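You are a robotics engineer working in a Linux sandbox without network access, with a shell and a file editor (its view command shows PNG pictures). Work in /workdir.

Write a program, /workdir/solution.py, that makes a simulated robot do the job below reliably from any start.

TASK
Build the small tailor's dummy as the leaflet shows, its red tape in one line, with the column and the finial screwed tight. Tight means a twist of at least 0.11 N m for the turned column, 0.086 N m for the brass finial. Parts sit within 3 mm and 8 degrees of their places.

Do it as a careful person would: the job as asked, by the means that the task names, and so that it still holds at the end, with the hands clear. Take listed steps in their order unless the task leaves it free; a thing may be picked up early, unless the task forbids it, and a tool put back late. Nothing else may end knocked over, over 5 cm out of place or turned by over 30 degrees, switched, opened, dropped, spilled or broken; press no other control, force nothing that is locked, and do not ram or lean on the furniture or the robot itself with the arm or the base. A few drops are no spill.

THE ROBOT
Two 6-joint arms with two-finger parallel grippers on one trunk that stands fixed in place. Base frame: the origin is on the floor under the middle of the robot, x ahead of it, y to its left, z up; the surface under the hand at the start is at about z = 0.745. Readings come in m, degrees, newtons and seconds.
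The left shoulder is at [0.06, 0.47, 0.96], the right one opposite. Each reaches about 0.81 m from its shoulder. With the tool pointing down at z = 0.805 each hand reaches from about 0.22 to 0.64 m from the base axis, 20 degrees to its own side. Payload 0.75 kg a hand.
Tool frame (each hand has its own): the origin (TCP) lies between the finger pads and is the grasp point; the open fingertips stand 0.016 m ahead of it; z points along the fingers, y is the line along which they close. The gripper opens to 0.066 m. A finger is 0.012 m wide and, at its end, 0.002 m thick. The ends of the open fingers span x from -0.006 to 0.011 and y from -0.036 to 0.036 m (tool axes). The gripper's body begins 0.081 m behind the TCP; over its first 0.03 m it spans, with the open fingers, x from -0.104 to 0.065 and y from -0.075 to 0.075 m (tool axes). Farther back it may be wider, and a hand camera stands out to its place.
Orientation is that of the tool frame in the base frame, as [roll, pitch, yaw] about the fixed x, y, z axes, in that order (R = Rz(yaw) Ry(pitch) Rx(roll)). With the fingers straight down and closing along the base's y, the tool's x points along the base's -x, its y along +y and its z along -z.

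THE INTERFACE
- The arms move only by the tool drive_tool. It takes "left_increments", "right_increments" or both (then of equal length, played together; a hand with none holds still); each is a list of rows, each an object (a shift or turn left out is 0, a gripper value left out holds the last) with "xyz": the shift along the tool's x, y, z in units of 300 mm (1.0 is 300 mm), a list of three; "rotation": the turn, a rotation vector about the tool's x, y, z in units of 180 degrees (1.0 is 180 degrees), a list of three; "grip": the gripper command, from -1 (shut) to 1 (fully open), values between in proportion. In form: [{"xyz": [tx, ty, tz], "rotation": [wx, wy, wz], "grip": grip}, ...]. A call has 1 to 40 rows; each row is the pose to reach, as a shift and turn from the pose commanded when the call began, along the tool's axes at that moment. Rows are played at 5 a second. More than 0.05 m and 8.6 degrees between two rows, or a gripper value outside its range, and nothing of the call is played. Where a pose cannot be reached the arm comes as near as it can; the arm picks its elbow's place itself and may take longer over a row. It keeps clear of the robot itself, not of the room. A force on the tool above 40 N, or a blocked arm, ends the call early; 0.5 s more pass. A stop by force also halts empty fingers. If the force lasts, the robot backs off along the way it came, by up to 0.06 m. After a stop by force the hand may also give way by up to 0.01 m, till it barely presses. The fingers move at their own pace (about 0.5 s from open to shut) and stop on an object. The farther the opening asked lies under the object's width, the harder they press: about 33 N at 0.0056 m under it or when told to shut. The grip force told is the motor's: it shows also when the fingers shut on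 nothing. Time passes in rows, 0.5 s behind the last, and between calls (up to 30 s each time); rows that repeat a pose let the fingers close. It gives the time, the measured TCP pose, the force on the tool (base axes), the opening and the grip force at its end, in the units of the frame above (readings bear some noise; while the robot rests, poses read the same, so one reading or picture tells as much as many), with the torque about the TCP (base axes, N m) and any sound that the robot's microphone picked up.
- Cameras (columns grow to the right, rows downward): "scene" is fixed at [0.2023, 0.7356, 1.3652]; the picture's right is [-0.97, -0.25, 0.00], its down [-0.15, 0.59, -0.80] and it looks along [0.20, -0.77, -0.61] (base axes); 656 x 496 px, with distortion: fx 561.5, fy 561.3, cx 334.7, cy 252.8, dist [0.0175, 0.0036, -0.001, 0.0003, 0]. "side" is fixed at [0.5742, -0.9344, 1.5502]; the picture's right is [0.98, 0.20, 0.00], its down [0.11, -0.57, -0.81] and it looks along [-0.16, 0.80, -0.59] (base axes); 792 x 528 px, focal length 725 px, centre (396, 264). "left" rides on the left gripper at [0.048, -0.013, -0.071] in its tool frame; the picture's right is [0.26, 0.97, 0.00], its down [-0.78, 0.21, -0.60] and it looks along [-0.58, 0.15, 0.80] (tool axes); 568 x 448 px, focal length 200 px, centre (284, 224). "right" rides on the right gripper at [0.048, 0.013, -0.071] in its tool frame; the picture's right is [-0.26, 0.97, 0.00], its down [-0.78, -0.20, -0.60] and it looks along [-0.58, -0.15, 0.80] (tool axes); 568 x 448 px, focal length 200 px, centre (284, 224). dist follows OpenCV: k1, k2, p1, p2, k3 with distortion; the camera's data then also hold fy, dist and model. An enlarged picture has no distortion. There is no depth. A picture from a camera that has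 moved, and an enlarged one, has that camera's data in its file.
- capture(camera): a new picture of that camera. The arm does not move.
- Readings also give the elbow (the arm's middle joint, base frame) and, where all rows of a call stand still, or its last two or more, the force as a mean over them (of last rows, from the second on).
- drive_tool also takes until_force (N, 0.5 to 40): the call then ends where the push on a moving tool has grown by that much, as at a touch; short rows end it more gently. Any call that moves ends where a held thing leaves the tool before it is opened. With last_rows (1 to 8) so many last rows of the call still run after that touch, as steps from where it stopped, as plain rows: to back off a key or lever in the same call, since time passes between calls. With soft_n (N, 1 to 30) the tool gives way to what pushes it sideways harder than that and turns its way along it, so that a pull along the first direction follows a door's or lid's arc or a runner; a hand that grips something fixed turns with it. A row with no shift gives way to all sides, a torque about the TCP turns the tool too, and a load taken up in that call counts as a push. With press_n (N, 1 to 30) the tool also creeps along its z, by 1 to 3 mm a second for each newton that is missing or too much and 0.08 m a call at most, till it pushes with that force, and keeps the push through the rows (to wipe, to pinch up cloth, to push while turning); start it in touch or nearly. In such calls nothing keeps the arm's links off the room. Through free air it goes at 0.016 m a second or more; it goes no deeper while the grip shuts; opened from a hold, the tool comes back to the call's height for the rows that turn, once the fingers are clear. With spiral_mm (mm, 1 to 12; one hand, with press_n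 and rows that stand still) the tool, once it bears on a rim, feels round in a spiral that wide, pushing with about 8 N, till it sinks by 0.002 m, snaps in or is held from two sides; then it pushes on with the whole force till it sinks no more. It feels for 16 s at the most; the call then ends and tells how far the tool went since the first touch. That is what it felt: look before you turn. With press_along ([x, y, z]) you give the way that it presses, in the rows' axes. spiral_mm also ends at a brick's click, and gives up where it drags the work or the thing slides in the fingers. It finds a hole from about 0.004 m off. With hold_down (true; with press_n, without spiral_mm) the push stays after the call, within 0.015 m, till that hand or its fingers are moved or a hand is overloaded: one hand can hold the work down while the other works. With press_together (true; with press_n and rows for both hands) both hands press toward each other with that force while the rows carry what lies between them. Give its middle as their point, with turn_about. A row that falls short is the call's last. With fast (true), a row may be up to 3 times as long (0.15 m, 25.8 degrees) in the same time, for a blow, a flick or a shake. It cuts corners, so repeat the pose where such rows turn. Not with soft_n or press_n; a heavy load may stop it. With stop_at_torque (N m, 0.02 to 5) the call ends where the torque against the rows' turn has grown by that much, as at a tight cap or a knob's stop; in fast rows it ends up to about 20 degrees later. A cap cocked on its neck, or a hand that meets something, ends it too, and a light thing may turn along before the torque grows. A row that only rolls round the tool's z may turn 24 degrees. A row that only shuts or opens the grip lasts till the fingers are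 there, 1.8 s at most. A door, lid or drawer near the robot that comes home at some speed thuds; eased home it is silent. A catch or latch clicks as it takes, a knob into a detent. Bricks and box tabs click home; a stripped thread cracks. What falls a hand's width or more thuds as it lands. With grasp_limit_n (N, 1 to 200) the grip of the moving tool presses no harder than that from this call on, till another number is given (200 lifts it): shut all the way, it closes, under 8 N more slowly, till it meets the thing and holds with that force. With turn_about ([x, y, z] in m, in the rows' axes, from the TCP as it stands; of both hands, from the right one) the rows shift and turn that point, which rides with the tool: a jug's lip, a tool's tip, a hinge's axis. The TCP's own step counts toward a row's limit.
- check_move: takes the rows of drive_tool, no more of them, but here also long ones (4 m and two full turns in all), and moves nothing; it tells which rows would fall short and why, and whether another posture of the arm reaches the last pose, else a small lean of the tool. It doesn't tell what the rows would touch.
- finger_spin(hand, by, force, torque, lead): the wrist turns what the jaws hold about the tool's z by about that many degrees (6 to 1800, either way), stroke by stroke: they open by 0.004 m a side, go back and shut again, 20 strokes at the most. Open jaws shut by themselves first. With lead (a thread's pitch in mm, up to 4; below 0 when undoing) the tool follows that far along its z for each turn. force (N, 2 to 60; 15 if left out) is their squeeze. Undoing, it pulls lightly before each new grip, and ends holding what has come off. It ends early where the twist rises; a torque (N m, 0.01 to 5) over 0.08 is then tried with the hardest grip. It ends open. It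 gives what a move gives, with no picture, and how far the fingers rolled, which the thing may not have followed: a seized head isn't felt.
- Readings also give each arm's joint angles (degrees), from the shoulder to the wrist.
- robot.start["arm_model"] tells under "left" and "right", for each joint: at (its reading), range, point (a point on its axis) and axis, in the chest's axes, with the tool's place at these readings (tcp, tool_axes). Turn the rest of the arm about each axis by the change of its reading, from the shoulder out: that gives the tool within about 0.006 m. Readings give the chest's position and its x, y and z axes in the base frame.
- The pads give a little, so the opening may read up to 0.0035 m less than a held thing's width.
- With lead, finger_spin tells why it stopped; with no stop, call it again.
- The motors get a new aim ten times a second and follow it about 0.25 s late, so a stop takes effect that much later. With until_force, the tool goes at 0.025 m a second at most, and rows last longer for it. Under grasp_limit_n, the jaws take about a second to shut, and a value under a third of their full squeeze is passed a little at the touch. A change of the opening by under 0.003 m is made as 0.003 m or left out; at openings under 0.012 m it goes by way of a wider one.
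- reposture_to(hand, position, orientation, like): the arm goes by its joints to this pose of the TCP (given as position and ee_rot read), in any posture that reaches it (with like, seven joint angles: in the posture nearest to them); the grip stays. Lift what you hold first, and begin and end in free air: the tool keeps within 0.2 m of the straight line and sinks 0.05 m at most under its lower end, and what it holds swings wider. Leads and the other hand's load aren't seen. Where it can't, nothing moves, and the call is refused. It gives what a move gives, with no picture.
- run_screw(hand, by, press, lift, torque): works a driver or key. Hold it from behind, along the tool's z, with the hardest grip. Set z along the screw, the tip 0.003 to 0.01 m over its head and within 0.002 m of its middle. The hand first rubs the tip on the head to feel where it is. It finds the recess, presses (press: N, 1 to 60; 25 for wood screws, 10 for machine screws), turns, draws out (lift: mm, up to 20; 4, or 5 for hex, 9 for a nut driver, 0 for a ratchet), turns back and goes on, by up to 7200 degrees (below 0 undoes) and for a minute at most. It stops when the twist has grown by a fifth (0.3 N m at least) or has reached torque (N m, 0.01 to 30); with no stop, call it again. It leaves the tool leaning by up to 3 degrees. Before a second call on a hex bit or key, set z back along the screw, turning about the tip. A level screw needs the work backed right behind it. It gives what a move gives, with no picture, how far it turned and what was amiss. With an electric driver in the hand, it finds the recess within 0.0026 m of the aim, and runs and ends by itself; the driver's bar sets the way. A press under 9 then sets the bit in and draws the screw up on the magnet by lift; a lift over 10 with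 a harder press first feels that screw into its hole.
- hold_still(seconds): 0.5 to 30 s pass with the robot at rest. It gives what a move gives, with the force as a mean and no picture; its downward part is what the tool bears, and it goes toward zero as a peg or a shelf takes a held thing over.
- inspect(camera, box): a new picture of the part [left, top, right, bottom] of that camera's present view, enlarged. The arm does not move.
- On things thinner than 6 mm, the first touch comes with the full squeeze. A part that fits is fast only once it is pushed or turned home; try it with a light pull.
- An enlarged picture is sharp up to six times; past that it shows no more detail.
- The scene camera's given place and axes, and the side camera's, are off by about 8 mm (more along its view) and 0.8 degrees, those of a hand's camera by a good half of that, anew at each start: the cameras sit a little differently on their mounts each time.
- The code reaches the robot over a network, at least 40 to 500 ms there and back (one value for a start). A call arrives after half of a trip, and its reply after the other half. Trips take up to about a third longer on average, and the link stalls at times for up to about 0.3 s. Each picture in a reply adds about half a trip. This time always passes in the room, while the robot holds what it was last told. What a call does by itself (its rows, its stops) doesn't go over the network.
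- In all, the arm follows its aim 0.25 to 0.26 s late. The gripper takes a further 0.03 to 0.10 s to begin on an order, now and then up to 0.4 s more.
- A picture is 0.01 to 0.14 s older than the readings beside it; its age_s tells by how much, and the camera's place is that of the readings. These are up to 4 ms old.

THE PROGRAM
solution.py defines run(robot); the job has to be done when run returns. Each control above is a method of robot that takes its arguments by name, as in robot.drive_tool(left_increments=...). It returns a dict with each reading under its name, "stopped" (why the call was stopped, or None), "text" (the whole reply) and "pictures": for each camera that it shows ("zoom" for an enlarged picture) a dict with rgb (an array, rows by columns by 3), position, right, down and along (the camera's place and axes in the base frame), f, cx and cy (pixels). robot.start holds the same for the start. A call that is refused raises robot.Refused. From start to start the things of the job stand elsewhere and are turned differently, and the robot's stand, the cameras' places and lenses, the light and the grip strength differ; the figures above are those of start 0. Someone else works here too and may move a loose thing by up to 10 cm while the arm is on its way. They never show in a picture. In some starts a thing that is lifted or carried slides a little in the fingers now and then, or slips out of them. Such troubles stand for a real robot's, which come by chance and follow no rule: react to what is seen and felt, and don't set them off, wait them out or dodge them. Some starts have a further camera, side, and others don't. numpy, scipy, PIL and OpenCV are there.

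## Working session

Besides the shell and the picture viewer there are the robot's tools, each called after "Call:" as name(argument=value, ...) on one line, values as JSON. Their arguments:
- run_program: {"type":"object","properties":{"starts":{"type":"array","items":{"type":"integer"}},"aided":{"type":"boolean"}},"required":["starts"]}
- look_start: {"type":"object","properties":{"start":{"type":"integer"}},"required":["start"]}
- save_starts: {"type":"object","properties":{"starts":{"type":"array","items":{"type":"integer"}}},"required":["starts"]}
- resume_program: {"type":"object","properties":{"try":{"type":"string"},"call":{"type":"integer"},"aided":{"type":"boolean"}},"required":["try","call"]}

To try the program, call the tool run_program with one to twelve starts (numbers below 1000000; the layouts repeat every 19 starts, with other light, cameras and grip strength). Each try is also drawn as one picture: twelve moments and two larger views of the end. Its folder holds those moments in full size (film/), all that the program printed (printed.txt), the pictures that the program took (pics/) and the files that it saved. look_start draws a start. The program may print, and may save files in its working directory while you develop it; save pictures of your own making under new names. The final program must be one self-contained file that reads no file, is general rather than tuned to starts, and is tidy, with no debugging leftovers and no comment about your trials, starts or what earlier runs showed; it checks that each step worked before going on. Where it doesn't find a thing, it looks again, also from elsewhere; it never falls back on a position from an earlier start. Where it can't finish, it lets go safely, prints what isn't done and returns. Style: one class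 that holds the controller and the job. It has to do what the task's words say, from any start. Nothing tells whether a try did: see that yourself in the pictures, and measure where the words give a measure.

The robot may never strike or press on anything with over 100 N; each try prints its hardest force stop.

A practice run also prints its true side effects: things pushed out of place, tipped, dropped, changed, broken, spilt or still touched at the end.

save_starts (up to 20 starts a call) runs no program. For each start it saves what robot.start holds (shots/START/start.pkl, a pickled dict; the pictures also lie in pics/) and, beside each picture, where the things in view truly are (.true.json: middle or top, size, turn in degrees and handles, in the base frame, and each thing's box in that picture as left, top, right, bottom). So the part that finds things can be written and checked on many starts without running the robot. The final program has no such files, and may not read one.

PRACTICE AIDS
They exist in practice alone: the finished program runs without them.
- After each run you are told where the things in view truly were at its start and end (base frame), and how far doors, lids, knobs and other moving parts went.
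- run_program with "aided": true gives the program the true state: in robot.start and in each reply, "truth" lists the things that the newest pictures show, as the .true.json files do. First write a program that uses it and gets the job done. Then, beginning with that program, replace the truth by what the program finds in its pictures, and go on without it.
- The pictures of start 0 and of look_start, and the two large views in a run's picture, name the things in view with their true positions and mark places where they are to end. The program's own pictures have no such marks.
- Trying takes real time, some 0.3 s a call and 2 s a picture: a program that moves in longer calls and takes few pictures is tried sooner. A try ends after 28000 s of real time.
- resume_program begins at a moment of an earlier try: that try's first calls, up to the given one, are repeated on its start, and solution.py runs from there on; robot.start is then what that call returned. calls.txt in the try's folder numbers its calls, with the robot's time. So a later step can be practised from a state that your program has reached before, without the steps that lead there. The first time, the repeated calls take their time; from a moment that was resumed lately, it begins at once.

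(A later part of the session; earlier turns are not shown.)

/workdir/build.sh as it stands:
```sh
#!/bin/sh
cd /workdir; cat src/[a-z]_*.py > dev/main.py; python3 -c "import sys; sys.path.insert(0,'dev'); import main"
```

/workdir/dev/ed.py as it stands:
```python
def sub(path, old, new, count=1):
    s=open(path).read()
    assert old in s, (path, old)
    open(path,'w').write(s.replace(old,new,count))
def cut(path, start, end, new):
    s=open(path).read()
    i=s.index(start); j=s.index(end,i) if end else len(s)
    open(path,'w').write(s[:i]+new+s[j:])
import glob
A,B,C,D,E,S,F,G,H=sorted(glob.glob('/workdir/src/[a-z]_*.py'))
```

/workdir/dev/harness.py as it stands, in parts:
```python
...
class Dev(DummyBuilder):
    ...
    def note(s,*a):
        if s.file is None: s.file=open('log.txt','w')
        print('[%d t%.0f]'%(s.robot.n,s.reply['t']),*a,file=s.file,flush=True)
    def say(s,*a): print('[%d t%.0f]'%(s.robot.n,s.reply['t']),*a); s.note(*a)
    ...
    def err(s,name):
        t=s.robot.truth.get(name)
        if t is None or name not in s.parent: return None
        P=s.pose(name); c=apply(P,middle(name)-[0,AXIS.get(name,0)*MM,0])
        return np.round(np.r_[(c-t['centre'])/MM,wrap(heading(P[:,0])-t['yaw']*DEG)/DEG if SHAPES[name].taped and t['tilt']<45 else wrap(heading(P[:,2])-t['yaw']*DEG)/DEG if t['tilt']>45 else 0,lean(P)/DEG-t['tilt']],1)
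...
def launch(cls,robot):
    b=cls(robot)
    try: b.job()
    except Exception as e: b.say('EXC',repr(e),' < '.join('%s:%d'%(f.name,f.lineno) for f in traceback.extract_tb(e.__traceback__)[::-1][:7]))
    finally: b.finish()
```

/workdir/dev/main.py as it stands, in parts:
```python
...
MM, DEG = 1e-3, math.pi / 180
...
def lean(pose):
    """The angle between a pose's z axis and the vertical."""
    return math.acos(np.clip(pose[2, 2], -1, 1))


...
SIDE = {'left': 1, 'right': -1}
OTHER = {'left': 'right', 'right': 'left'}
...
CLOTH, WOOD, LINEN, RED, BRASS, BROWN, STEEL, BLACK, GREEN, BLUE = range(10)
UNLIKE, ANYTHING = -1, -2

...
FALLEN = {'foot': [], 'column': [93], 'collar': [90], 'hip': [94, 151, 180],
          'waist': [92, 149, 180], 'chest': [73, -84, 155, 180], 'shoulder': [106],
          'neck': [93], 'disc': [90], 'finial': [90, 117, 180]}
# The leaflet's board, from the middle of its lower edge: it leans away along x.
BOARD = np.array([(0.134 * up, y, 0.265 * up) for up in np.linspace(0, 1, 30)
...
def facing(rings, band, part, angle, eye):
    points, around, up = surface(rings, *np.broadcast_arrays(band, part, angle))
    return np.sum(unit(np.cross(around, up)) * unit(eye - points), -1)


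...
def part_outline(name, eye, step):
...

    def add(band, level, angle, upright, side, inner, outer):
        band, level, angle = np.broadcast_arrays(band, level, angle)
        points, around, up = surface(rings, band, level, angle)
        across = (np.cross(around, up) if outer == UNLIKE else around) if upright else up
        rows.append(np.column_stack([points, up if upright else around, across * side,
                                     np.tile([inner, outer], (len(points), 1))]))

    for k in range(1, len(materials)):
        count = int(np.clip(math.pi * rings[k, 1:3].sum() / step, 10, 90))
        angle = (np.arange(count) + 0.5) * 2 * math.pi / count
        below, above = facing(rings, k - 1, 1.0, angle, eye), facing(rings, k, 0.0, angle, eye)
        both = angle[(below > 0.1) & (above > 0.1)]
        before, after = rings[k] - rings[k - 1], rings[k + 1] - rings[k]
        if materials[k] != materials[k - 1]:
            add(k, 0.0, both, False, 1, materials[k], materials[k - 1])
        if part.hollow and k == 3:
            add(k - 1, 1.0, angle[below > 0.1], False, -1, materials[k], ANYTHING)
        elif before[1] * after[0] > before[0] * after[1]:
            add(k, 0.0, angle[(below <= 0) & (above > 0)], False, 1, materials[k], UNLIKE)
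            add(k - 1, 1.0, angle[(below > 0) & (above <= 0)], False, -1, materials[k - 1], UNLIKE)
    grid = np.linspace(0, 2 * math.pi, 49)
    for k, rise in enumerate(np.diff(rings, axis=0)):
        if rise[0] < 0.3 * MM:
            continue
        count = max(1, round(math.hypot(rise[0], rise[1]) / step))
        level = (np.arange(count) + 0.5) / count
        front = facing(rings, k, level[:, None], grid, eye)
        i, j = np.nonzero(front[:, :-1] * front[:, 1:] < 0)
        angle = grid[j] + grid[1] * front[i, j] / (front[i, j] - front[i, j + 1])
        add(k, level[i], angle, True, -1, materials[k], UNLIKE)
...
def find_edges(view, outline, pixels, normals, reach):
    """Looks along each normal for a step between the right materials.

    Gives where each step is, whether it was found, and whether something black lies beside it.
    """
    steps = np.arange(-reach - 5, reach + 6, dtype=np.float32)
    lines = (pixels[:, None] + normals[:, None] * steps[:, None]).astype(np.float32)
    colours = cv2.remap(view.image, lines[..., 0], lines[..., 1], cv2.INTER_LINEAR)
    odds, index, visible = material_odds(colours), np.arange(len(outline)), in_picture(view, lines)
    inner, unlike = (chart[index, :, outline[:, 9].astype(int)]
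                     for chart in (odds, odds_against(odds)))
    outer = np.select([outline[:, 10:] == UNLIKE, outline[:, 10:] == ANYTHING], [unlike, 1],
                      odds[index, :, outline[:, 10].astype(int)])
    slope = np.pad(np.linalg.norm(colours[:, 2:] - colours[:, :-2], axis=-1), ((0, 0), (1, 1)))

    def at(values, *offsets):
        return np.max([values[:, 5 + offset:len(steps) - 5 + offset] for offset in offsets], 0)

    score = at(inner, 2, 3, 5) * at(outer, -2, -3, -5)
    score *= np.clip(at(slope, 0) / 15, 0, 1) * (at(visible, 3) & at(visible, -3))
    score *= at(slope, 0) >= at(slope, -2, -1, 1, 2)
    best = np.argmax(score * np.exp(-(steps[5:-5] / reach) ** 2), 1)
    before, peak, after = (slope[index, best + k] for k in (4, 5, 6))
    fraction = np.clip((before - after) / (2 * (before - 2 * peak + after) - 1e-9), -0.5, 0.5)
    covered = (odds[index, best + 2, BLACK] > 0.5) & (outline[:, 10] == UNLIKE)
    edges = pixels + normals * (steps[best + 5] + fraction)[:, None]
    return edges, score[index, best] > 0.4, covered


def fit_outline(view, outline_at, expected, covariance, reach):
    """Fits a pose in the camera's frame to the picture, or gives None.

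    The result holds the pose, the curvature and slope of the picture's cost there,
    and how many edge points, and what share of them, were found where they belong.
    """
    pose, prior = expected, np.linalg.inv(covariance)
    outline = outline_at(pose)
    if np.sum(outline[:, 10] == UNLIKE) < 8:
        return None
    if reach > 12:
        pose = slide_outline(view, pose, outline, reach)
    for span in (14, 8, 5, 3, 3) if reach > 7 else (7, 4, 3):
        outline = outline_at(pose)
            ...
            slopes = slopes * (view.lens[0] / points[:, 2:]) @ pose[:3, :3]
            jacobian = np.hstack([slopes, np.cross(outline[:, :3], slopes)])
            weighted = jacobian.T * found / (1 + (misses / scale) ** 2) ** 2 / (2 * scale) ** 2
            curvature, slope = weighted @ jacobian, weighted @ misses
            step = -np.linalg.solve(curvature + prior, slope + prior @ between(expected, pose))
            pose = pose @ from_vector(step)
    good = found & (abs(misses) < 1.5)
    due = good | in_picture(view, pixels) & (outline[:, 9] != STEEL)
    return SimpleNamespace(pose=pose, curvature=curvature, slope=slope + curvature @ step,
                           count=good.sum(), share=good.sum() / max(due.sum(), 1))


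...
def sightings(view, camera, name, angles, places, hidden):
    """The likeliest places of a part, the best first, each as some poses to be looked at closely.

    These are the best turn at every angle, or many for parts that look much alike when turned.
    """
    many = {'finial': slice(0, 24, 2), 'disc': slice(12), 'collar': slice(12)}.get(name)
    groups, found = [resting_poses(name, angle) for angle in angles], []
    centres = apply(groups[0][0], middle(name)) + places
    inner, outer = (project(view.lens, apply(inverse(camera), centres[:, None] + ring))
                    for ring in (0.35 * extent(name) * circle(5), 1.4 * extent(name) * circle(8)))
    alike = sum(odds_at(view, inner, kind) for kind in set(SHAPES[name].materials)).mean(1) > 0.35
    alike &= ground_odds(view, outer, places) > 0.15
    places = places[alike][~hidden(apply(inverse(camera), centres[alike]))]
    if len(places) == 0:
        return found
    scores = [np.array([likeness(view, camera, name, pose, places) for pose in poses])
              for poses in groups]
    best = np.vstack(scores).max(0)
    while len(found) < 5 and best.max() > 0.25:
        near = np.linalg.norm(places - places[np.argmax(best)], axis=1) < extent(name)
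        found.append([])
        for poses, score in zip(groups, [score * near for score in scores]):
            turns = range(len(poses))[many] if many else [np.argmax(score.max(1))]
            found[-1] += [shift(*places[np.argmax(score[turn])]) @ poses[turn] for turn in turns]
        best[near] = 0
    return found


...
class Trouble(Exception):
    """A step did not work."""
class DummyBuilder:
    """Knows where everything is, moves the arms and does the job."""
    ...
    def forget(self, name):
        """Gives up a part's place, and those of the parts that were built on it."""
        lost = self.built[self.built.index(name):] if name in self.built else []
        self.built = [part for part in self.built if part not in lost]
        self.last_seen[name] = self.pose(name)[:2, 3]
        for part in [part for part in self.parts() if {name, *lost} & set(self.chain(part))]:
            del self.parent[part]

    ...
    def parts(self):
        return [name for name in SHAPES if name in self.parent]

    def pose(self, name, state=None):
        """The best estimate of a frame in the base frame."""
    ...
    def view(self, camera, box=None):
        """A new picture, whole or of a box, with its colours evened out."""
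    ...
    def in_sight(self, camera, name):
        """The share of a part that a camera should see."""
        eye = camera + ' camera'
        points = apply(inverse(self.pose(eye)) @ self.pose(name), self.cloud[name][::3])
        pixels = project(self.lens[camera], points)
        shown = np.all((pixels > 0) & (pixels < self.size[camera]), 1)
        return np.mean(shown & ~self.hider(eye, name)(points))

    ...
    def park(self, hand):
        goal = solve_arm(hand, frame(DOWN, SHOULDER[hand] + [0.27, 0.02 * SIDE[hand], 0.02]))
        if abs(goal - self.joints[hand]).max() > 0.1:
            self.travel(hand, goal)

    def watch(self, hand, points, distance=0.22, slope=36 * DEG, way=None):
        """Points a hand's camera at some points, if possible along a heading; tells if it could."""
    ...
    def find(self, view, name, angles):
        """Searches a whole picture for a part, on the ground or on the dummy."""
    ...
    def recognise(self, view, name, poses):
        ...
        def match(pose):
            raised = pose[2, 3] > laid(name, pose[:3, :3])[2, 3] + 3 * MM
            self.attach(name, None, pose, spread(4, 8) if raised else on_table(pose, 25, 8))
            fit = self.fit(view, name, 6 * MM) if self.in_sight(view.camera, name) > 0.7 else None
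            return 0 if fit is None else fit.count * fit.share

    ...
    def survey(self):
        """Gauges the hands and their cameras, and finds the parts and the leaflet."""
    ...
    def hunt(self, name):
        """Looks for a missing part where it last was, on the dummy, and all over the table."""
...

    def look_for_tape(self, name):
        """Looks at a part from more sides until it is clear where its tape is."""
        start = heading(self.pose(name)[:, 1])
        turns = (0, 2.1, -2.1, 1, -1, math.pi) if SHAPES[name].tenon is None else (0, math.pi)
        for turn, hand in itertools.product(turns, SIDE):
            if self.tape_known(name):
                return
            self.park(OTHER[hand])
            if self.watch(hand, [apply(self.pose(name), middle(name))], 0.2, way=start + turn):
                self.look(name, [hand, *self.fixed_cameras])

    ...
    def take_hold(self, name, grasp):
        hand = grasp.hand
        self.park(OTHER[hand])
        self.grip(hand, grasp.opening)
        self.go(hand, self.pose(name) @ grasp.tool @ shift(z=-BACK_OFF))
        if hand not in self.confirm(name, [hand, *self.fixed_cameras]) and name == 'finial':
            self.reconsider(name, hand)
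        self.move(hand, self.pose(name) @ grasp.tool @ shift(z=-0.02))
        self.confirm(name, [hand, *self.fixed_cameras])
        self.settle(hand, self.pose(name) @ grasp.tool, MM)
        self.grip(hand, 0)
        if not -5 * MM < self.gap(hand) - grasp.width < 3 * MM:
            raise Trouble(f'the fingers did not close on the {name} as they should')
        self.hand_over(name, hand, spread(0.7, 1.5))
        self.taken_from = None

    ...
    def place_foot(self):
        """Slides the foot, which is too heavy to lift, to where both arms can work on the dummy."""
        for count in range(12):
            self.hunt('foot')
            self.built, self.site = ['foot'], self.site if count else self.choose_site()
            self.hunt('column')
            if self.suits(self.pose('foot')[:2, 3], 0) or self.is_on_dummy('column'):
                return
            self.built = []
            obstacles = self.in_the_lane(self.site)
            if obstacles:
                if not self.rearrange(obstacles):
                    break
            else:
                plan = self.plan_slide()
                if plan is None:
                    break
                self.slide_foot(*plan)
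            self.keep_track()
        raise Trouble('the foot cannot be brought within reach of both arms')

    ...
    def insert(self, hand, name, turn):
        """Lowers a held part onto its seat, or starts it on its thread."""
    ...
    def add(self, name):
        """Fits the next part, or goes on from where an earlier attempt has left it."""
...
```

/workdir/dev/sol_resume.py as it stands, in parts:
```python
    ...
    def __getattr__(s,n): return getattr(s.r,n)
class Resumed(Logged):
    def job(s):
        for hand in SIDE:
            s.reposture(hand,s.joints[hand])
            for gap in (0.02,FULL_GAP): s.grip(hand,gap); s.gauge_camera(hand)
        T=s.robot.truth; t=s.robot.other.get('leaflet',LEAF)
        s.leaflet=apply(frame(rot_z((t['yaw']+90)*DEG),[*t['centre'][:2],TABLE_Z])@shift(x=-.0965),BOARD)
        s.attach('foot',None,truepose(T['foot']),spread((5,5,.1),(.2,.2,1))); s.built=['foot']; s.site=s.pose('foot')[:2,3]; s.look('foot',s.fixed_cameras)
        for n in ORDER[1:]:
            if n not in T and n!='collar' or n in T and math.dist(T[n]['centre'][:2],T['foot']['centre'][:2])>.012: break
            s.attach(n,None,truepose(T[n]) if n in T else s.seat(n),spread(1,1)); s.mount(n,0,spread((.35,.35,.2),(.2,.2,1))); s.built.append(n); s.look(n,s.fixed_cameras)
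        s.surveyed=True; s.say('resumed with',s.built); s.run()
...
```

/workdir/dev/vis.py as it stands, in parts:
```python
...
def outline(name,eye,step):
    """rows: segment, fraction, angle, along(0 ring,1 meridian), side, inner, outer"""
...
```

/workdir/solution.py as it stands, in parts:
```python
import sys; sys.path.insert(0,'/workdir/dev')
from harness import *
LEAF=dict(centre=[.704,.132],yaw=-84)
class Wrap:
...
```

```bash
cd /workdir && cat >> dev/ed.py <<'E'
def rep(old,new):
    hits=[p for p in sorted(glob.glob('/workdir/src/[a-z]_*.py')) if old in open(p).read()]
    assert len(hits)==1 and open(hits[0]).read().count(old)==1,(hits,old)
    sub(hits[0],old,new)
E
python - <<'E'
import sys; sys.path.insert(0,'dev')
from ed import *
rep("""    grid = np.linspace(0, 2 * math.pi, 49)
""","""    for band, level, side in [(0, 0.0, 1), (2, 1.0, -1)] if part.hollow else []:
        angle = round_ring(0)
        seen = facing(rings, band, level, angle, eye) > 0.1
        add(band, level, angle[seen], False, side, materials[band], BORE)
    grid = np.linspace(0, 2 * math.pi, 49)
""")
rep("""    for k in range(1, len(materials)):
        count = int(np.clip(math.pi * rings[k, 1:3].sum() / step, 10, 90))
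        angle = (np.arange(count) + 0.5) * 2 * math.pi / count
""","""    def round_ring(k):
        count = int(np.clip(math.pi * rings[k, 1:3].sum() / step, 10, 90))
        return (np.arange(count) + 0.5) * 2 * math.pi / count

    for k in range(1, len(materials) - part.hollow):
        angle = round_ring(k)
""")
rep("""        if part.hollow and k == 3:
            add(k - 1, 1.0, angle[below > 0.1], False, -1, materials[k], ANYTHING)
        elif before[1]""","""        if before[1]""")
rep("UNLIKE, ANYTHING = -1, -2","UNLIKE, BORE = -1, -2")
rep("outline[:, 10:] == ANYTHING]","outline[:, 10:] == BORE]")
rep("""    The result holds the pose, the curvature and slope of the picture's cost there,
    and how many edge points, and what share of them, were found where they belong.
""","""    The result holds the pose, the curvature and slope of the picture's cost there, how many
    edge points and what share of them were found where they belong, and a merit. In that a
    bore counts for much: nothing else tells a ring that lies flat from one that is on edge.
""")
rep("""    return SimpleNamespace(pose=pose, curvature=curvature, slope=slope + curvature @ step,
                           count=good.sum(), share=good.sum() / max(due.sum(), 1))
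""","""    count, share, bore = good.sum(), good.sum() / max(due.sum(), 1), good[outline[:, 10] == BORE]
    merit = count * share * (0.25 + bore.mean() if len(bore) else 1)
    return SimpleNamespace(pose=pose, curvature=curvature, slope=slope + curvature @ step,
                           count=count, share=share, merit=merit)
""")
rep("return 0 if fit is None else fit.count * fit.share","return 0 if fit is None else fit.merit")
rep("""    many = {'finial': slice(0, 24, 2), 'disc': slice(12), 'collar': slice(12)}.get(name)
""","""    many = AMBIGUOUS.get(name)
""")
rep("""# The leaflet's board,""","""# The parts that look much alike however they rest, and which of their turns are compared.
AMBIGUOUS = {'collar': slice(12), 'disc': slice(12), 'finial': slice(0, 24, 2)}
# The leaflet's board,""")
rep("and name == 'finial':\n            self.reconsider","and name in AMBIGUOUS:\n            self.reconsider")
rep("""            if plan is None:
                raise Trouble(f'no hand can fit the {name} from where it is')
""","""            if plan is None:
                self.find_afresh(name)
                raise Trouble(f'no hand can fit the {name} from where it is')
""")
rep("""    def look_for_tape(self, name):""",'''    def find_afresh(self, name):
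        """Gives up what is believed of a part, and looks for it from close by."""
        if name in self.parts():
            self.forget(name)
        self.hunt(name)

    def look_for_tape(self, name):''')
E
./build.sh && grep -n ANYTHING dev/main.py dev/harness.py; awk 'length>100' dev/main.py
cat > dev/sol_ring.py <<'E'
import sys; sys.path.insert(0,'/workdir/dev')
from harness import *
import copy
class Ring(Logged):
    """Re-finds the small parts with every resting attitude allowed, one camera at a time."""
    def fit(s,view,name,within=None):
        f=DummyBuilder.fit(s,view,name,within)
        if within and f is not None and hasattr(s,'rec'): s.rec.append((round(lean(s.pose(name))/DEG),f.merit,f.share))
        return f
    def trial(s,cam,names):
        for n in names:
            if n not in s.parent or s.in_sight(cam,n)<.9: continue
            keep=copy.deepcopy((s.state,s.covariance,s.parent,s.offset)); del s.parent[n]; s.rec=[]
            DummyBuilder.find(s,s.view(cam),n,[0,*FALLEN[n]])
            up=max([r[1:] for r in s.rec if r[0]<20],default=(0,0)); ly=max([r[1:] for r in s.rec if r[0]>=20],default=(0,0))
            res='miss' if n not in s.parent else 'ok' if abs(s.err(n)[4])<20 and np.abs(s.err(n)[:3]).max()<10 else 'WRONG'
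            s.note('TRIAL',cam,n,res,'up %.0f %.2f lying %.0f %.2f'%(*up,*ly)); s.res.append(cam[:2]+n[0]+':'+res)
            s.state,s.covariance,s.parent,s.offset=keep
    def job(s):
        s.survey(); s.res=[]
        for h in SIDE: s.park(h)
        for c in s.fixed_cameras: s.trial(c,AMBIGUOUS)
        for n in ('collar','disc'):
            p=s.pose(n)[:3,3]; h='left' if p[1]>0 else 'right'; s.park(OTHER[h])
            for d,sl in ((.3,60),(.24,42)):
                if s.watch(h,[p],d,sl*DEG): s.trial(h,AMBIGUOUS)
        s.say(len(s.res),'trials',[r for r in s.res if not r.endswith('ok')])
def run(robot): launch(Ring,robot)
E
cp dev/sol_ring.py solution.py
```

```text
(no output)
```

Call:
run_program(starts=[207,202,203,205,209,210], aided=true)

```text
start 207: the program ran to its end; ended at 189 s after 164 calls; force stops 0; side effects: none; picture: runs/046_start207/film.png
truly, at the start (base frame, m): dummy foot middle [0.309, 0.126, 0.76], turned -157.0 degrees; brass collar middle [0.598, 0.279, 0.75], turned 38.0 degrees; hip block middle [0.526, -0.088, 0.772], turned -94.0 degrees; waist block middle [0.398, 0.269, 0.77], turned 155.0 degrees; chest block middle [0.329, -0.161, 0.768], turned 155.0 degrees; shoulder block middle [0.654, 0.374, 0.771], turned -88.0 degrees; neck block middle [0.499, -0.002, 0.764], turned 59.0 degrees; neck disc middle [0.515, 0.327, 0.75], turned 111.0 degrees; turned column middle [0.475, 0.16, 0.761], turned 77.0 degrees; brass finial middle [0.549, 0.13, 0.759], turned -102.0 degrees; bearing strap middle [0.38, 0.99, 0.75], turned -90.0 degrees; sealed ink pot middle [0.47, 1.0, 0.766], turned -90.0 degrees; bearing strap middle [0.38, 1.045, 0.75], turned -90.0 degrees; bearing block middle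 [0.38, 1.1, 0.76], turned -90.0 degrees; label squeegee middle [0.545, 1.043, 0.776], turned -90.0 degrees
truly, at the end (base frame, m): dummy foot middle [0.309, 0.126, 0.76], turned -157.0 degrees; brass collar middle [0.598, 0.279, 0.75], turned 38.0 degrees; hip block middle [0.526, -0.088, 0.772], turned -94.0 degrees; waist block middle [0.398, 0.269, 0.77], turned 155.0 degrees; chest block middle [0.329, -0.161, 0.768], turned 155.0 degrees; shoulder block middle [0.654, 0.374, 0.771], turned -88.0 degrees; neck block middle [0.499, -0.002, 0.764], turned 59.0 degrees; neck disc middle [0.515, 0.327, 0.75], turned 111.0 degrees; turned column middle [0.475, 0.16, 0.761], turned 77.0 degrees; brass finial middle [0.549, 0.13, 0.759], turned -102.0 degrees; new rubber middle [0.394, -0.84, 0.765], turned -90.0 degrees; wooden rest middle [0.394, -0.84, 0.753], turned -90.0 degrees; clamp bar middle [0.49, -0.84, 0.751], turned -87.0 degrees
[92 t113] survey neck(-0.1,-1.9,-0,-1,0)* leaflet (-2,2,1) cpu 35
[164 t182] 16 trials []
[164 t182] end cpu 60 hip -94 wai 155 che 155 sho -88 nec 59

start 202: the program ran to its end; ended at 154 s after 160 calls; force stops 0; side effects: none; picture: runs/046_start202/film.png
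truly, at the start (base frame, m): dummy foot middle [0.319, 0.247, 0.76], turned -106.0 degrees; brass collar middle [0.495, 0.303, 0.75], turned 95.0 degrees; hip block middle [0.456, -0.157, 0.772], turned -112.0 degrees; waist block middle [0.378, 0.522, 0.77], turned -73.0 degrees; chest block middle [0.331, -0.056, 0.768], turned 51.0 degrees; shoulder block middle [0.522, 0.443, 0.771], turned 24.0 degrees; neck block middle [0.353, 0.046, 0.764], turned -107.0 degrees; neck disc middle [0.473, 0.165, 0.75], turned -118.0 degrees; turned column middle [0.473, 0.071, 0.761], turned 117.0 degrees; brass finial middle [0.585, 0.214, 0.759], turned 63.0 degrees
truly, at the end (base frame, m): dummy foot middle [0.319, 0.247, 0.76], turned -106.0 degrees; brass collar middle [0.495, 0.303, 0.75], turned 95.0 degrees; hip block middle [0.456, -0.157, 0.772], turned -112.0 degrees; waist block middle [0.378, 0.522, 0.77], turned -73.0 degrees; chest block middle [0.331, -0.056, 0.768], turned 51.0 degrees; shoulder block middle [0.522, 0.443, 0.771], turned 24.0 degrees; neck block middle [0.353, 0.046, 0.764], turned -107.0 degrees; neck disc middle [0.473, 0.165, 0.75], turned -118.0 degrees; turned column middle [0.473, 0.071, 0.761], turned 117.0 degrees; brass finial middle [0.585, 0.214, 0.759], turned 63.0 degrees; new rubber middle [0.394, -0.74, 0.765], turned -90.0 degrees; wooden rest middle [0.394, -0.74, 0.753], turned -90.0 degrees; leaflet middle [0.749, 0.175, 0.878], turned -95.0 degrees; clamp bar middle [0.49, -0.74, 0.751], turned -87.0 degrees
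[86 t90] survey leaflet (2,7,-1) cpu 32
[160 t147] 17 trials []
[160 t147] end cpu 61 hip -112 wai -73 che 51 sho 24 nec -107

start 203: the program ran to its end; ended at 182 s after 141 calls; force stops 0; side effects: none; picture: runs/046_start203/film.png
truly, at the start (base frame, m): dummy foot middle [0.319, 0.199, 0.76], turned 172.0 degrees; brass collar middle [0.548, 0.264, 0.75], turned 91.0 degrees; hip block middle [0.543, -0.155, 0.772], turned 133.0 degrees; waist block middle [0.403, 0.512, 0.77], turned 58.0 degrees; chest block middle [0.36, 0.037, 0.768], turned -175.0 degrees; shoulder block middle [0.305, 0.386, 0.771], turned -40.0 degrees; neck block middle [0.332, -0.101, 0.764], turned 39.0 degrees; neck disc middle [0.493, 0.163, 0.75], turned -159.0 degrees; turned column middle [0.556, -0.025, 0.761], turned 10.0 degrees; brass finial middle [0.517, 0.448, 0.759], turned -163.0 degrees; leaflet middle [0.703, 0.292, 0.878], turned -89.0 degrees
truly, at the end (base frame, m): dummy foot middle [0.319, 0.199, 0.76], turned 172.0 degrees; brass collar middle [0.548, 0.264, 0.75], turned 91.0 degrees; hip block middle [0.543, -0.155, 0.772], turned 133.0 degrees; waist block middle [0.403, 0.512, 0.77], turned 58.0 degrees; chest block middle [0.36, 0.037, 0.768], turned -175.0 degrees; shoulder block middle [0.305, 0.386, 0.771], turned -40.0 degrees; neck block middle [0.332, -0.101, 0.764], turned 39.0 degrees; neck disc middle [0.493, 0.163, 0.75], turned -159.0 degrees; turned column middle [0.556, -0.025, 0.761], turned 10.0 degrees; brass finial middle [0.517, 0.448, 0.759], turned -163.0 degrees; new rubber middle [0.344, -0.69, 0.765], turned -90.0 degrees; leaflet middle [0.703, 0.292, 0.878], turned -89.0 degrees; wooden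 rest middle [0.344, -0.69, 0.753], turned -90.0 degrees; clamp bar middle [0.44, -0.69, 0.751], turned -87.0 degrees
[86 t112] survey neck(3.6,0.3,-0,3.4,0)* leaflet (-2,-0,0) cpu 31
[141 t179] 11 trials []
[141 t179] end cpu 50 hip 133 wai 58 che -175 sho -40 nec 39

start 205: the program ran to its end; ended at 146 s after 161 calls; force stops 0; side effects: none; picture: runs/046_start205/film.png
truly, at the start (base frame, m): dummy foot middle [0.343, 0.323, 0.76], turned -7.0 degrees; brass collar middle [0.308, 0.105, 0.75], turned -62.0 degrees; hip block middle [0.513, -0.05, 0.772], turned 152.0 degrees; waist block middle [0.298, 0.487, 0.77], turned 151.0 degrees; chest block middle [0.369, -0.015, 0.768], turned 17.0 degrees; shoulder block middle [0.425, 0.552, 0.771], turned 160.0 degrees; neck block middle [0.465, 0.335, 0.764], turned 3.0 degrees; neck disc middle [0.4, 0.201, 0.75], turned -85.0 degrees; turned column middle [0.496, 0.21, 0.761], turned -88.0 degrees; brass finial middle [0.454, 0.08, 0.759], turned -156.0 degrees; leaflet middle [0.642, 0.244, 0.878], turned -92.0 degrees
truly, at the end (base frame, m): dummy foot middle [0.343, 0.323, 0.76], turned -7.0 degrees; brass collar middle [0.308, 0.105, 0.75], turned -62.0 degrees; hip block middle [0.513, -0.05, 0.772], turned 152.0 degrees; waist block middle [0.298, 0.487, 0.77], turned 151.0 degrees; chest block middle [0.369, -0.015, 0.768], turned 17.0 degrees; shoulder block middle [0.425, 0.552, 0.771], turned 160.0 degrees; neck block middle [0.465, 0.335, 0.764], turned 3.0 degrees; neck disc middle [0.4, 0.201, 0.75], turned -85.0 degrees; turned column middle [0.496, 0.21, 0.761], turned -88.0 degrees; brass finial middle [0.454, 0.08, 0.759], turned -156.0 degrees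; leaflet middle [0.642, 0.244, 0.878], turned -92.0 degrees; new rubber middle [0.344, -0.74, 0.765], turned -90.0 degrees; wooden rest middle [0.344, -0.74, 0.753], turned -90.0 degrees; clamp bar middle [0.44, -0.74, 0.751], turned -87.0 degrees
[90 t89] survey neck(-0.9,-2.1,-0,0,0.1)* leaflet (-1,-7,1) cpu 33
[161 t142] 16 trials []
[161 t142] end cpu 58 hip 152 wai 151 che 17 sho 160 nec 3

start 209: the program ran to its end; ended at 163 s after 168 calls; force stops 0; side effects: none; picture: runs/046_start209/film.png
truly, at the start (base frame, m): dummy foot middle [0.315, 0.116, 0.76], turned -161.0 degrees; brass collar middle [0.348, -0.06, 0.75], turned -157.0 degrees; hip block middle [0.524, 0.104, 0.772], turned 91.0 degrees; waist block middle [0.582, 0.282, 0.77], turned 42.0 degrees; chest block middle [0.441, -0.068, 0.768], turned -179.0 degrees; shoulder block middle [0.437, 0.257, 0.771], turned -163.0 degrees; neck block middle [0.587, -0.198, 0.764], turned 20.0 degrees; neck disc middle [0.331, 0.334, 0.75], turned 170.0 degrees; turned column middle [0.331, -0.236, 0.761], turned 11.0 degrees; brass finial middle [0.448, 0.018, 0.759], turned -146.0 degrees; leaflet middle [0.744, 0.104, 0.878], turned -91.0 degrees
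truly, at the end (base frame, m): dummy foot middle [0.315, 0.116, 0.76], turned -161.0 degrees; brass collar middle [0.348, -0.06, 0.75], turned -157.0 degrees; hip block middle [0.524, 0.104, 0.772], turned 91.0 degrees; waist block middle [0.582, 0.282, 0.77], turned 42.0 degrees; chest block middle [0.441, -0.068, 0.768], turned -179.0 degrees; shoulder block middle [0.437, 0.257, 0.771], turned -163.0 degrees; neck block middle [0.587, -0.198, 0.764], turned 20.0 degrees; neck disc middle [0.331, 0.334, 0.75], turned 170.0 degrees; turned column middle [0.331, -0.236, 0.761], turned 11.0 degrees; brass finial middle [0.448, 0.018, 0.759], turned -146.0 degrees; new rubber middle [0.394, -0.84, 0.765], turned -90.0 degrees; wooden rest middle [0.394, -0.84, 0.753], turned -90.0 degrees; clamp bar middle [0.49, -0.84, 0.751], turned -87.0 degrees
[103 t96] survey neck(2.9,3.1,0,0.4,0)* leaflet (-3,4,-0) cpu 36
[168 t155] 13 trials ['sif:WRONG', 'lec:miss']
[168 t155] end cpu 62 hip 91 wai 42 che -179 sho -163 nec 20

start 210: the program ran to its end; ended at 162 s after 162 calls; force stops 0; side effects: none; picture: runs/046_start210/film.png
truly, at the start (base frame, m): dummy foot middle [0.43, 0.02, 0.76], turned 121.0 degrees; brass collar middle [0.452, 0.192, 0.75], turned 172.0 degrees; hip block middle [0.584, 0.027, 0.772], turned 89.0 degrees; waist block middle [0.54, 0.286, 0.77], turned -161.0 degrees; chest block middle [0.325, -0.157, 0.768], turned 159.0 degrees; shoulder block middle [0.661, 0.39, 0.771], turned -141.0 degrees; neck block middle [0.521, 0.172, 0.764], turned -78.0 degrees; neck disc middle [0.613, 0.157, 0.75], turned 43.0 degrees; turned column middle [0.498, -0.212, 0.761], turned 148.0 degrees; brass finial middle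 [0.394, 0.24, 0.759], turned 114.0 degrees
truly, at the end (base frame, m): dummy foot middle [0.43, 0.02, 0.76], turned 121.0 degrees; brass collar middle [0.452, 0.192, 0.75], turned 172.0 degrees; hip block middle [0.584, 0.027, 0.772], turned 89.0 degrees; waist block middle [0.54, 0.286, 0.77], turned -161.0 degrees; chest block middle [0.325, -0.157, 0.768], turned 159.0 degrees; shoulder block middle [0.661, 0.39, 0.771], turned -141.0 degrees; neck block middle [0.521, 0.172, 0.764], turned -78.0 degrees; neck disc middle [0.613, 0.157, 0.75], turned 43.0 degrees; turned column middle [0.498, -0.212, 0.761], turned 148.0 degrees; brass finial middle [0.394, 0.24, 0.759], turned 114.0 degrees; leaflet middle [0.815, 0.052, 0.878], turned -87.0 degrees; new rubber middle [0.444, -0.84, 0.765], turned -90.0 degrees; wooden rest middle [0.444, -0.84, 0.753], turned -90.0 degrees
[108 t106] survey leaflet  cpu 35
[162 t160] 12 trials ['lef:WRONG']
[162 t160] end cpu 53 hip 89 wai -161 che 159 sho -141 nec -78
```

```bash
cd /workdir && grep -h TRIAL runs/046_*/log.txt | awk '{r=$11/($8+1e-3); print $4,$5,$6,$8,$9,$11,$12, sprintf("%.2f",r)}' | sort -k2,2 -k8,8nr | awk '{c[$2]++; if(c[$2]<=9) print}'; grep -c "reconsider" runs/04[23]_*/log.txt | grep -v ':0'
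```

```text
side collar ok 45 0.83 30 0.85 0.67
side collar ok 51 0.78 28 0.84 0.55
left collar ok 18 0.70 4 0.33 0.22
left collar ok 27 0.76 4 0.32 0.15
side collar ok 44 0.74 6 0.33 0.14
side collar ok 47 0.68 6 0.31 0.13
left collar ok 43 0.86 5 0.36 0.12
side collar ok 42 0.75 5 0.32 0.12
left collar ok 36 0.75 4 0.30 0.11
scene disc ok 37 0.89 21 0.77 0.57
scene disc ok 34 0.88 18 0.84 0.53
side disc ok 47 0.90 11 0.77 0.23
left disc ok 33 0.80 7 0.36 0.21
scene disc ok 50 0.93 10 0.71 0.20
left disc ok 36 0.85 6 0.37 0.17
side disc ok 61 1.00 10 0.57 0.16
left disc ok 31 0.85 4 0.50 0.13
left disc ok 17 0.71 2 0.33 0.12
left finial WRONG 52 1.00 64 1.00 1.23
side finial WRONG 52 1.00 52 0.98 1.00
right finial ok 46 0.96 44 0.89 0.96
scene finial ok 46 0.96 44 0.96 0.96
side finial ok 61 1.00 56 0.97 0.92
scene finial ok 49 1.00 44 0.92 0.90
side finial ok 46 1.00 40 0.93 0.87
side finial ok 61 1.00 51 0.92 0.84
left finial ok 48 0.96 40 0.85 0.83
```

```bash
cd /workdir && python - <<'E'
s=open('dev/sol_resume.py').read()
s=s.replace("class Resumed(Logged):\n","class Resumed(Logged):\n    patience=2\n    def add(s,n):\n        super().add(n); raise RuntimeError('enough')\n")
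open('solution.py','w').write(s)
E
grep -n 'STOPPED\|SOUND\|found.*disc' runs/043_start140/log.txt | tail -8 | cut -c1-170
```

```text
68:[33 t10] found scene disc(1.5,-8.2,-0.3,0,0) 
488:[596 t764] STOPPED stopped in row 5 (left hand): the held thing left the tool; the commanded pose is now the measured one
682:[843 t1085] STOPPED stopped in row 11 (left hand): the held thing left the tool; the commanded pose is now the measured one
683:[843 t1085] SOUND heard: thud
3553:[2463 t2394] found scene disc(-2.3,-0.4,0.3,90.8,0.6) lying
```

Call:
resume_program(try="044_start207", call=473, aided=true)

```text
start 207: the program ran to its end; ended at 809 s after 69 calls; force stops 0; side effects: none; picture: runs/047_start207/film.png
truly, at the start (base frame, m): dummy foot middle [0.309, 0.126, 0.76], turned -157.0 degrees; brass collar middle [0.598, 0.279, 0.75], turned 38.0 degrees; hip block middle [0.526, -0.088, 0.772], turned -94.0 degrees; waist block middle [0.398, 0.269, 0.77], turned 155.0 degrees; chest block middle [0.329, -0.161, 0.768], turned 155.0 degrees; shoulder block middle [0.654, 0.374, 0.771], turned -88.0 degrees; neck block middle [0.499, -0.002, 0.764], turned 59.0 degrees; neck disc middle [0.515, 0.327, 0.75], turned 111.0 degrees; turned column middle [0.475, 0.16, 0.761], turned 77.0 degrees; brass finial middle [0.549, 0.13, 0.759], turned -102.0 degrees; bearing strap middle [0.38, 0.99, 0.75], turned -90.0 degrees; sealed ink pot middle [0.47, 1.0, 0.766], turned -90.0 degrees; bearing strap middle [0.38, 1.045, 0.75], turned -90.0 degrees; bearing block middle [0.38, 1.1, 0.76], turned -90.0 degrees; label squeegee middle [0.545, 1.043, 0.776], turned -90.0 degrees
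truly, at the end (base frame, m): dummy foot middle [0.309, 0.125, 0.76], turned -157.0 degrees; brass collar middle [0.595, 0.283, 0.75], turned 48.0 degrees; hip block middle [0.526, -0.088, 0.772], turned -94.0 degrees; waist block middle [0.398, 0.269, 0.77], turned 155.0 degrees; chest block middle [0.329, -0.161, 0.768], turned 155.0 degrees; shoulder block middle [0.654, 0.374, 0.771], turned -88.0 degrees; neck block middle [0.473, 0.202, 0.764], turned 27.0 degrees; neck disc middle [0.515, 0.327, 0.75], turned 111.0 degrees; turned column middle [0.309, 0.125, 0.808], turned -103.0 degrees; brass finial middle [0.511, 0.262, 0.759], turned -83.0 degrees; leaflet middle [0.758, 0.056, 0.878], turned -85.0 degrees; new rubber middle [0.394, -0.84, 0.765], turned -90.0 degrees; wooden rest middle [0.394, -0.84, 0.753], turned -90.0 degrees; clamp bar middle [0.49, -0.84, 0.751], turned -87.0 degrees
[14 t662] resumed with ['foot', 'column']
[35 t662] nudge collar(-0.5,-3.1,-0,0,0) collar [0.595, 0.283, 0.75] yaw 48.0 tilt 0
[35 t662] forget collar(-0.5,-3.1,-0,0,0) find_afresh
[42 t775] recover Trouble('no hand can fit the collar from where it is') add:2095 < build:2125
Trouble with 2 parts fitted: no hand can fit the collar from where it is.
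[46 t782] nudge collar(0.9,-3.1,0,0,0) collar [0.595, 0.283, 0.75] yaw 48.0 tilt 0
[46 t782] forget collar(0.9,-3.1,0,0,0) find_afresh
[53 t790] recover Trouble('no hand can fit the collar from where it is') add:2095 < build:2125
Trouble with 2 parts fitted: no hand can fit the collar from where it is.
[57 t798] nudge collar(1.3,-3,-0,0,0) collar [0.595, 0.283, 0.75] yaw 48.0 tilt 0
[57 t798] forget collar(1.3,-3,-0,0,0) find_afresh
[64 t806] recover Trouble('no hand can fit the collar from where it is') add:2095 < build:2125
[64 t806] EXC RuntimeError('enough') build:112 < run:2168 < job:21 < launch:119
[64 t806] end cpu 112 hip -94 wai 155 che 155 sho -88 nec 27
```

Call:
resume_program(try="043_start140", call=846, aided=true)

```text
start 140: the program ran to its end; ended at 1170 s after 70 calls; force stops 0; side effects: none; picture: runs/048_start140/film.png
truly, at the start (base frame, m): dummy foot middle [0.493, 0.039, 0.76], turned 11.0 degrees; brass collar middle [0.369, 0.24, 0.75], turned 155.0 degrees; hip block middle [0.383, -0.145, 0.772], turned -21.0 degrees; waist block middle [0.338, 0.402, 0.77], turned 16.0 degrees; chest block middle [0.533, -0.106, 0.768], turned 105.0 degrees; shoulder block middle [0.443, 0.331, 0.771], turned 89.0 degrees; neck block middle [0.307, 0.101, 0.764], turned 94.0 degrees; neck disc middle [0.436, 0.524, 0.75], turned 93.0 degrees; turned column middle [0.494, 0.224, 0.761], turned 141.0 degrees; brass finial middle [0.197, 0.505, 0.759], turned -102.0 degrees; leaflet middle [0.696, 0.171, 0.878], turned -90.0 degrees
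truly, at the end (base frame, m): dummy foot middle [0.38, 0.16, 0.76], turned -8.0 degrees; hip block middle [0.381, 0.159, 0.86], turned -117.0 degrees; waist block middle [0.381, 0.159, 0.902], turned -117.0 degrees; chest block middle [0.378, 0.161, 0.941], turned -117.0 degrees; shoulder block middle [0.379, 0.161, 0.981], turned -117.0 degrees; neck block middle [0.38, 0.16, 1.016], turned -118.0 degrees; neck disc middle [0.781, 0.538, 0.76], turned 34.0 degrees; turned column middle [0.38, 0.16, 0.808], turned -90.0 degrees; brass finial middle [0.372, 0.563, 0.759], turned 150.0 degrees; new rubber middle [0.344, -0.74, 0.765], turned -90.0 degrees; wooden rest middle [0.344, -0.74, 0.753], turned -90.0 degrees; leaflet middle [0.696, 0.171, 0.878], turned -90.0 degrees; clamp bar middle [0.44, -0.74, 0.751], turned -87.0 degrees
[22 t1107] resumed with ['foot', 'column', 'collar', 'hip', 'waist', 'chest', 'shoulder', 'neck']
[30 t1107] nudge disc(-0.6,-2.8,0.4,-88.8,0.1) disc [0.781, 0.538, 0.76] yaw 34.0 tilt 90
[30 t1107] forget disc(-0.6,-2.8,0.4,-88.8,0.1) find_afresh
[41 t1129] recover Trouble('no hand can fit the disc from where it is') add:2095 < build:2125
Trouble with 8 parts fitted: no hand can fit the disc from where it is.
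[46 t1141] nudge disc(-0.9,-3.6,0.3,-90,0.6) disc [0.781, 0.538, 0.76] yaw 34.0 tilt 90
[46 t1141] forget disc(-0.9,-3.6,0.3,-90,0.6) find_afresh
[53 t1150] recover Trouble('no hand can fit the disc from where it is') add:2095 < build:2125
Trouble with 8 parts fitted: no hand can fit the disc from where it is.
[58 t1158] nudge disc(0.1,-3.2,0.4,-89.1,-0.7) disc [0.781, 0.538, 0.76] yaw 34.0 tilt 90
[58 t1158] forget disc(0.1,-3.2,0.4,-89.1,-0.7) find_afresh
[65 t1168] recover Trouble('no hand can fit the disc from where it is') add:2095 < build:2125
[65 t1168] EXC RuntimeError('enough') build:112 < run:2168 < job:21 < launch:119
[65 t1168] end cpu 17 hip -117 wai -117 che -117 sho -117 nec -118
```

```bash
cd /workdir && sed -i 's/LEAF=dict(centre=\[.704,.132\],yaw=-84)/LEAF=dict(centre=[.758,.056],yaw=-85)/' solution.py && grep -n LEAF= solution.py
```

```text
3:LEAF=dict(centre=[.758,.056],yaw=-85)
```

Call:
resume_program(try="044_start207", call=473, aided=true)

```text
start 207: the program ran to its end; ended at 844 s after 103 calls; force stops 0; side effects: none; picture: runs/049_start207/film.png
truly, at the start (base frame, m): dummy foot middle [0.309, 0.126, 0.76], turned -157.0 degrees; brass collar middle [0.598, 0.279, 0.75], turned 38.0 degrees; hip block middle [0.526, -0.088, 0.772], turned -94.0 degrees; waist block middle [0.398, 0.269, 0.77], turned 155.0 degrees; chest block middle [0.329, -0.161, 0.768], turned 155.0 degrees; shoulder block middle [0.654, 0.374, 0.771], turned -88.0 degrees; neck block middle [0.499, -0.002, 0.764], turned 59.0 degrees; neck disc middle [0.515, 0.327, 0.75], turned 111.0 degrees; turned column middle [0.475, 0.16, 0.761], turned 77.0 degrees; brass finial middle [0.549, 0.13, 0.759], turned -102.0 degrees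; bearing strap middle [0.38, 0.99, 0.75], turned -90.0 degrees; sealed ink pot middle [0.47, 1.0, 0.766], turned -90.0 degrees; bearing strap middle [0.38, 1.045, 0.75], turned -90.0 degrees; bearing block middle [0.38, 1.1, 0.76], turned -90.0 degrees; label squeegee middle [0.545, 1.043, 0.776], turned -90.0 degrees
truly, at the end (base frame, m): dummy foot middle [0.309, 0.125, 0.76], turned -157.0 degrees; brass collar middle [0.309, 0.125, 0.827], turned 14.0 degrees; hip block middle [0.526, -0.088, 0.772], turned -94.0 degrees; waist block middle [0.398, 0.269, 0.77], turned 155.0 degrees; chest block middle [0.329, -0.161, 0.768], turned 155.0 degrees; shoulder block middle [0.654, 0.374, 0.771], turned -88.0 degrees; neck block middle [0.473, 0.202, 0.764], turned 27.0 degrees; neck disc middle [0.515, 0.327, 0.75], turned 111.0 degrees; turned column middle [0.309, 0.125, 0.808], turned -103.0 degrees; brass finial middle [0.511, 0.262, 0.759], turned -83.0 degrees
[14 t661] resumed with ['foot', 'column']
[98 t839] EXC RuntimeError('enough') add:10 < build:2125 < build:109 < run:2168 < job:21 < launch:119
[98 t839] end cpu 98 hip -94 wai 155 che 155 sho -88 nec 27
```

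```bash
cd /workdir && ./build.sh && cp dev/main.py solution.py && python -c "import solution; print('ok')" && awk 'length>100' solution.py; diff dev/final_044.py solution.py; python -m pyflakes solution.py 2>&1 | head -5
```

```text
ok
232c232
< UNLIKE, ANYTHING = -1, -2
---
> UNLIKE, BORE = -1, -2
302a303,304
> # The parts that look much alike however they rest, and which of their turns are compared.
> AMBIGUOUS = {'collar': slice(12), 'disc': slice(12), 'finial': slice(0, 24, 2)}
426c428
<     for k in range(1, len(materials)):
---
>     def round_ring(k):
428c430,433
<         angle = (np.arange(count) + 0.5) * 2 * math.pi / count
---
>         return (np.arange(count) + 0.5) * 2 * math.pi / count
> 
>     for k in range(1, len(materials) - part.hollow):
>         angle = round_ring(k)
434,436c439
<         if part.hollow and k == 3:
<             add(k - 1, 1.0, angle[below > 0.1], False, -1, materials[k], ANYTHING)
<         elif before[1] * after[0] > before[0] * after[1]:
---
>         if before[1] * after[0] > before[0] * after[1]:
438a442,445
>     for band, level, side in [(0, 0.0, 1), (2, 1.0, -1)] if part.hollow else []:
>         angle = round_ring(0)
>         seen = facing(rings, band, level, angle, eye) > 0.1
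>         add(band, level, angle[seen], False, side, materials[band], BORE)
653c660
<     outer = np.select([outline[:, 10:] == UNLIKE, outline[:, 10:] == ANYTHING], [unlike, 1],
---
>     outer = np.select([outline[:, 10:] == UNLIKE, outline[:, 10:] == BORE], [unlike, 1],
674,675c681,683
<     The result holds the pose, the curvature and slope of the picture's cost there,
<     and how many edge points, and what share of them, were found where they belong.
---
>     The result holds the pose, the curvature and slope of the picture's cost there, how many
>     edge points and what share of them were found where they belong, and a merit. In that a
>     bore counts for much: nothing else tells a ring that lies flat from one that is on edge.
703a712,713
>     count, share, bore = good.sum(), good.sum() / max(due.sum(), 1), good[outline[:, 10] == BORE]
>     merit = count * share * (0.25 + bore.mean() if len(bore) else 1)
705c715
<                            count=good.sum(), share=good.sum() / max(due.sum(), 1))
---
>                            count=count, share=share, merit=merit)
742c752
<     many = {'finial': slice(0, 24, 2), 'disc': slice(12), 'collar': slice(12)}.get(name)
---
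>     many = AMBIGUOUS.get(name)
1393c1403
<             return 0 if fit is None else fit.count * fit.share
---
>             return 0 if fit is None else fit.merit
1464a1475,1480
>     def find_afresh(self, name):
>         """Gives up what is believed of a part, and looks for it from close by."""
>         if name in self.parts():
>             self.forget(name)
>         self.hunt(name)
> 
1749c1765
<         if hand not in self.confirm(name, [hand, *self.fixed_cameras]) and name == 'finial':
---
>         if hand not in self.confirm(name, [hand, *self.fixed_cameras]) and name in AMBIGUOUS:
2077a2094
>                 self.find_afresh(name)
python3.13: No module named pyflakes
```

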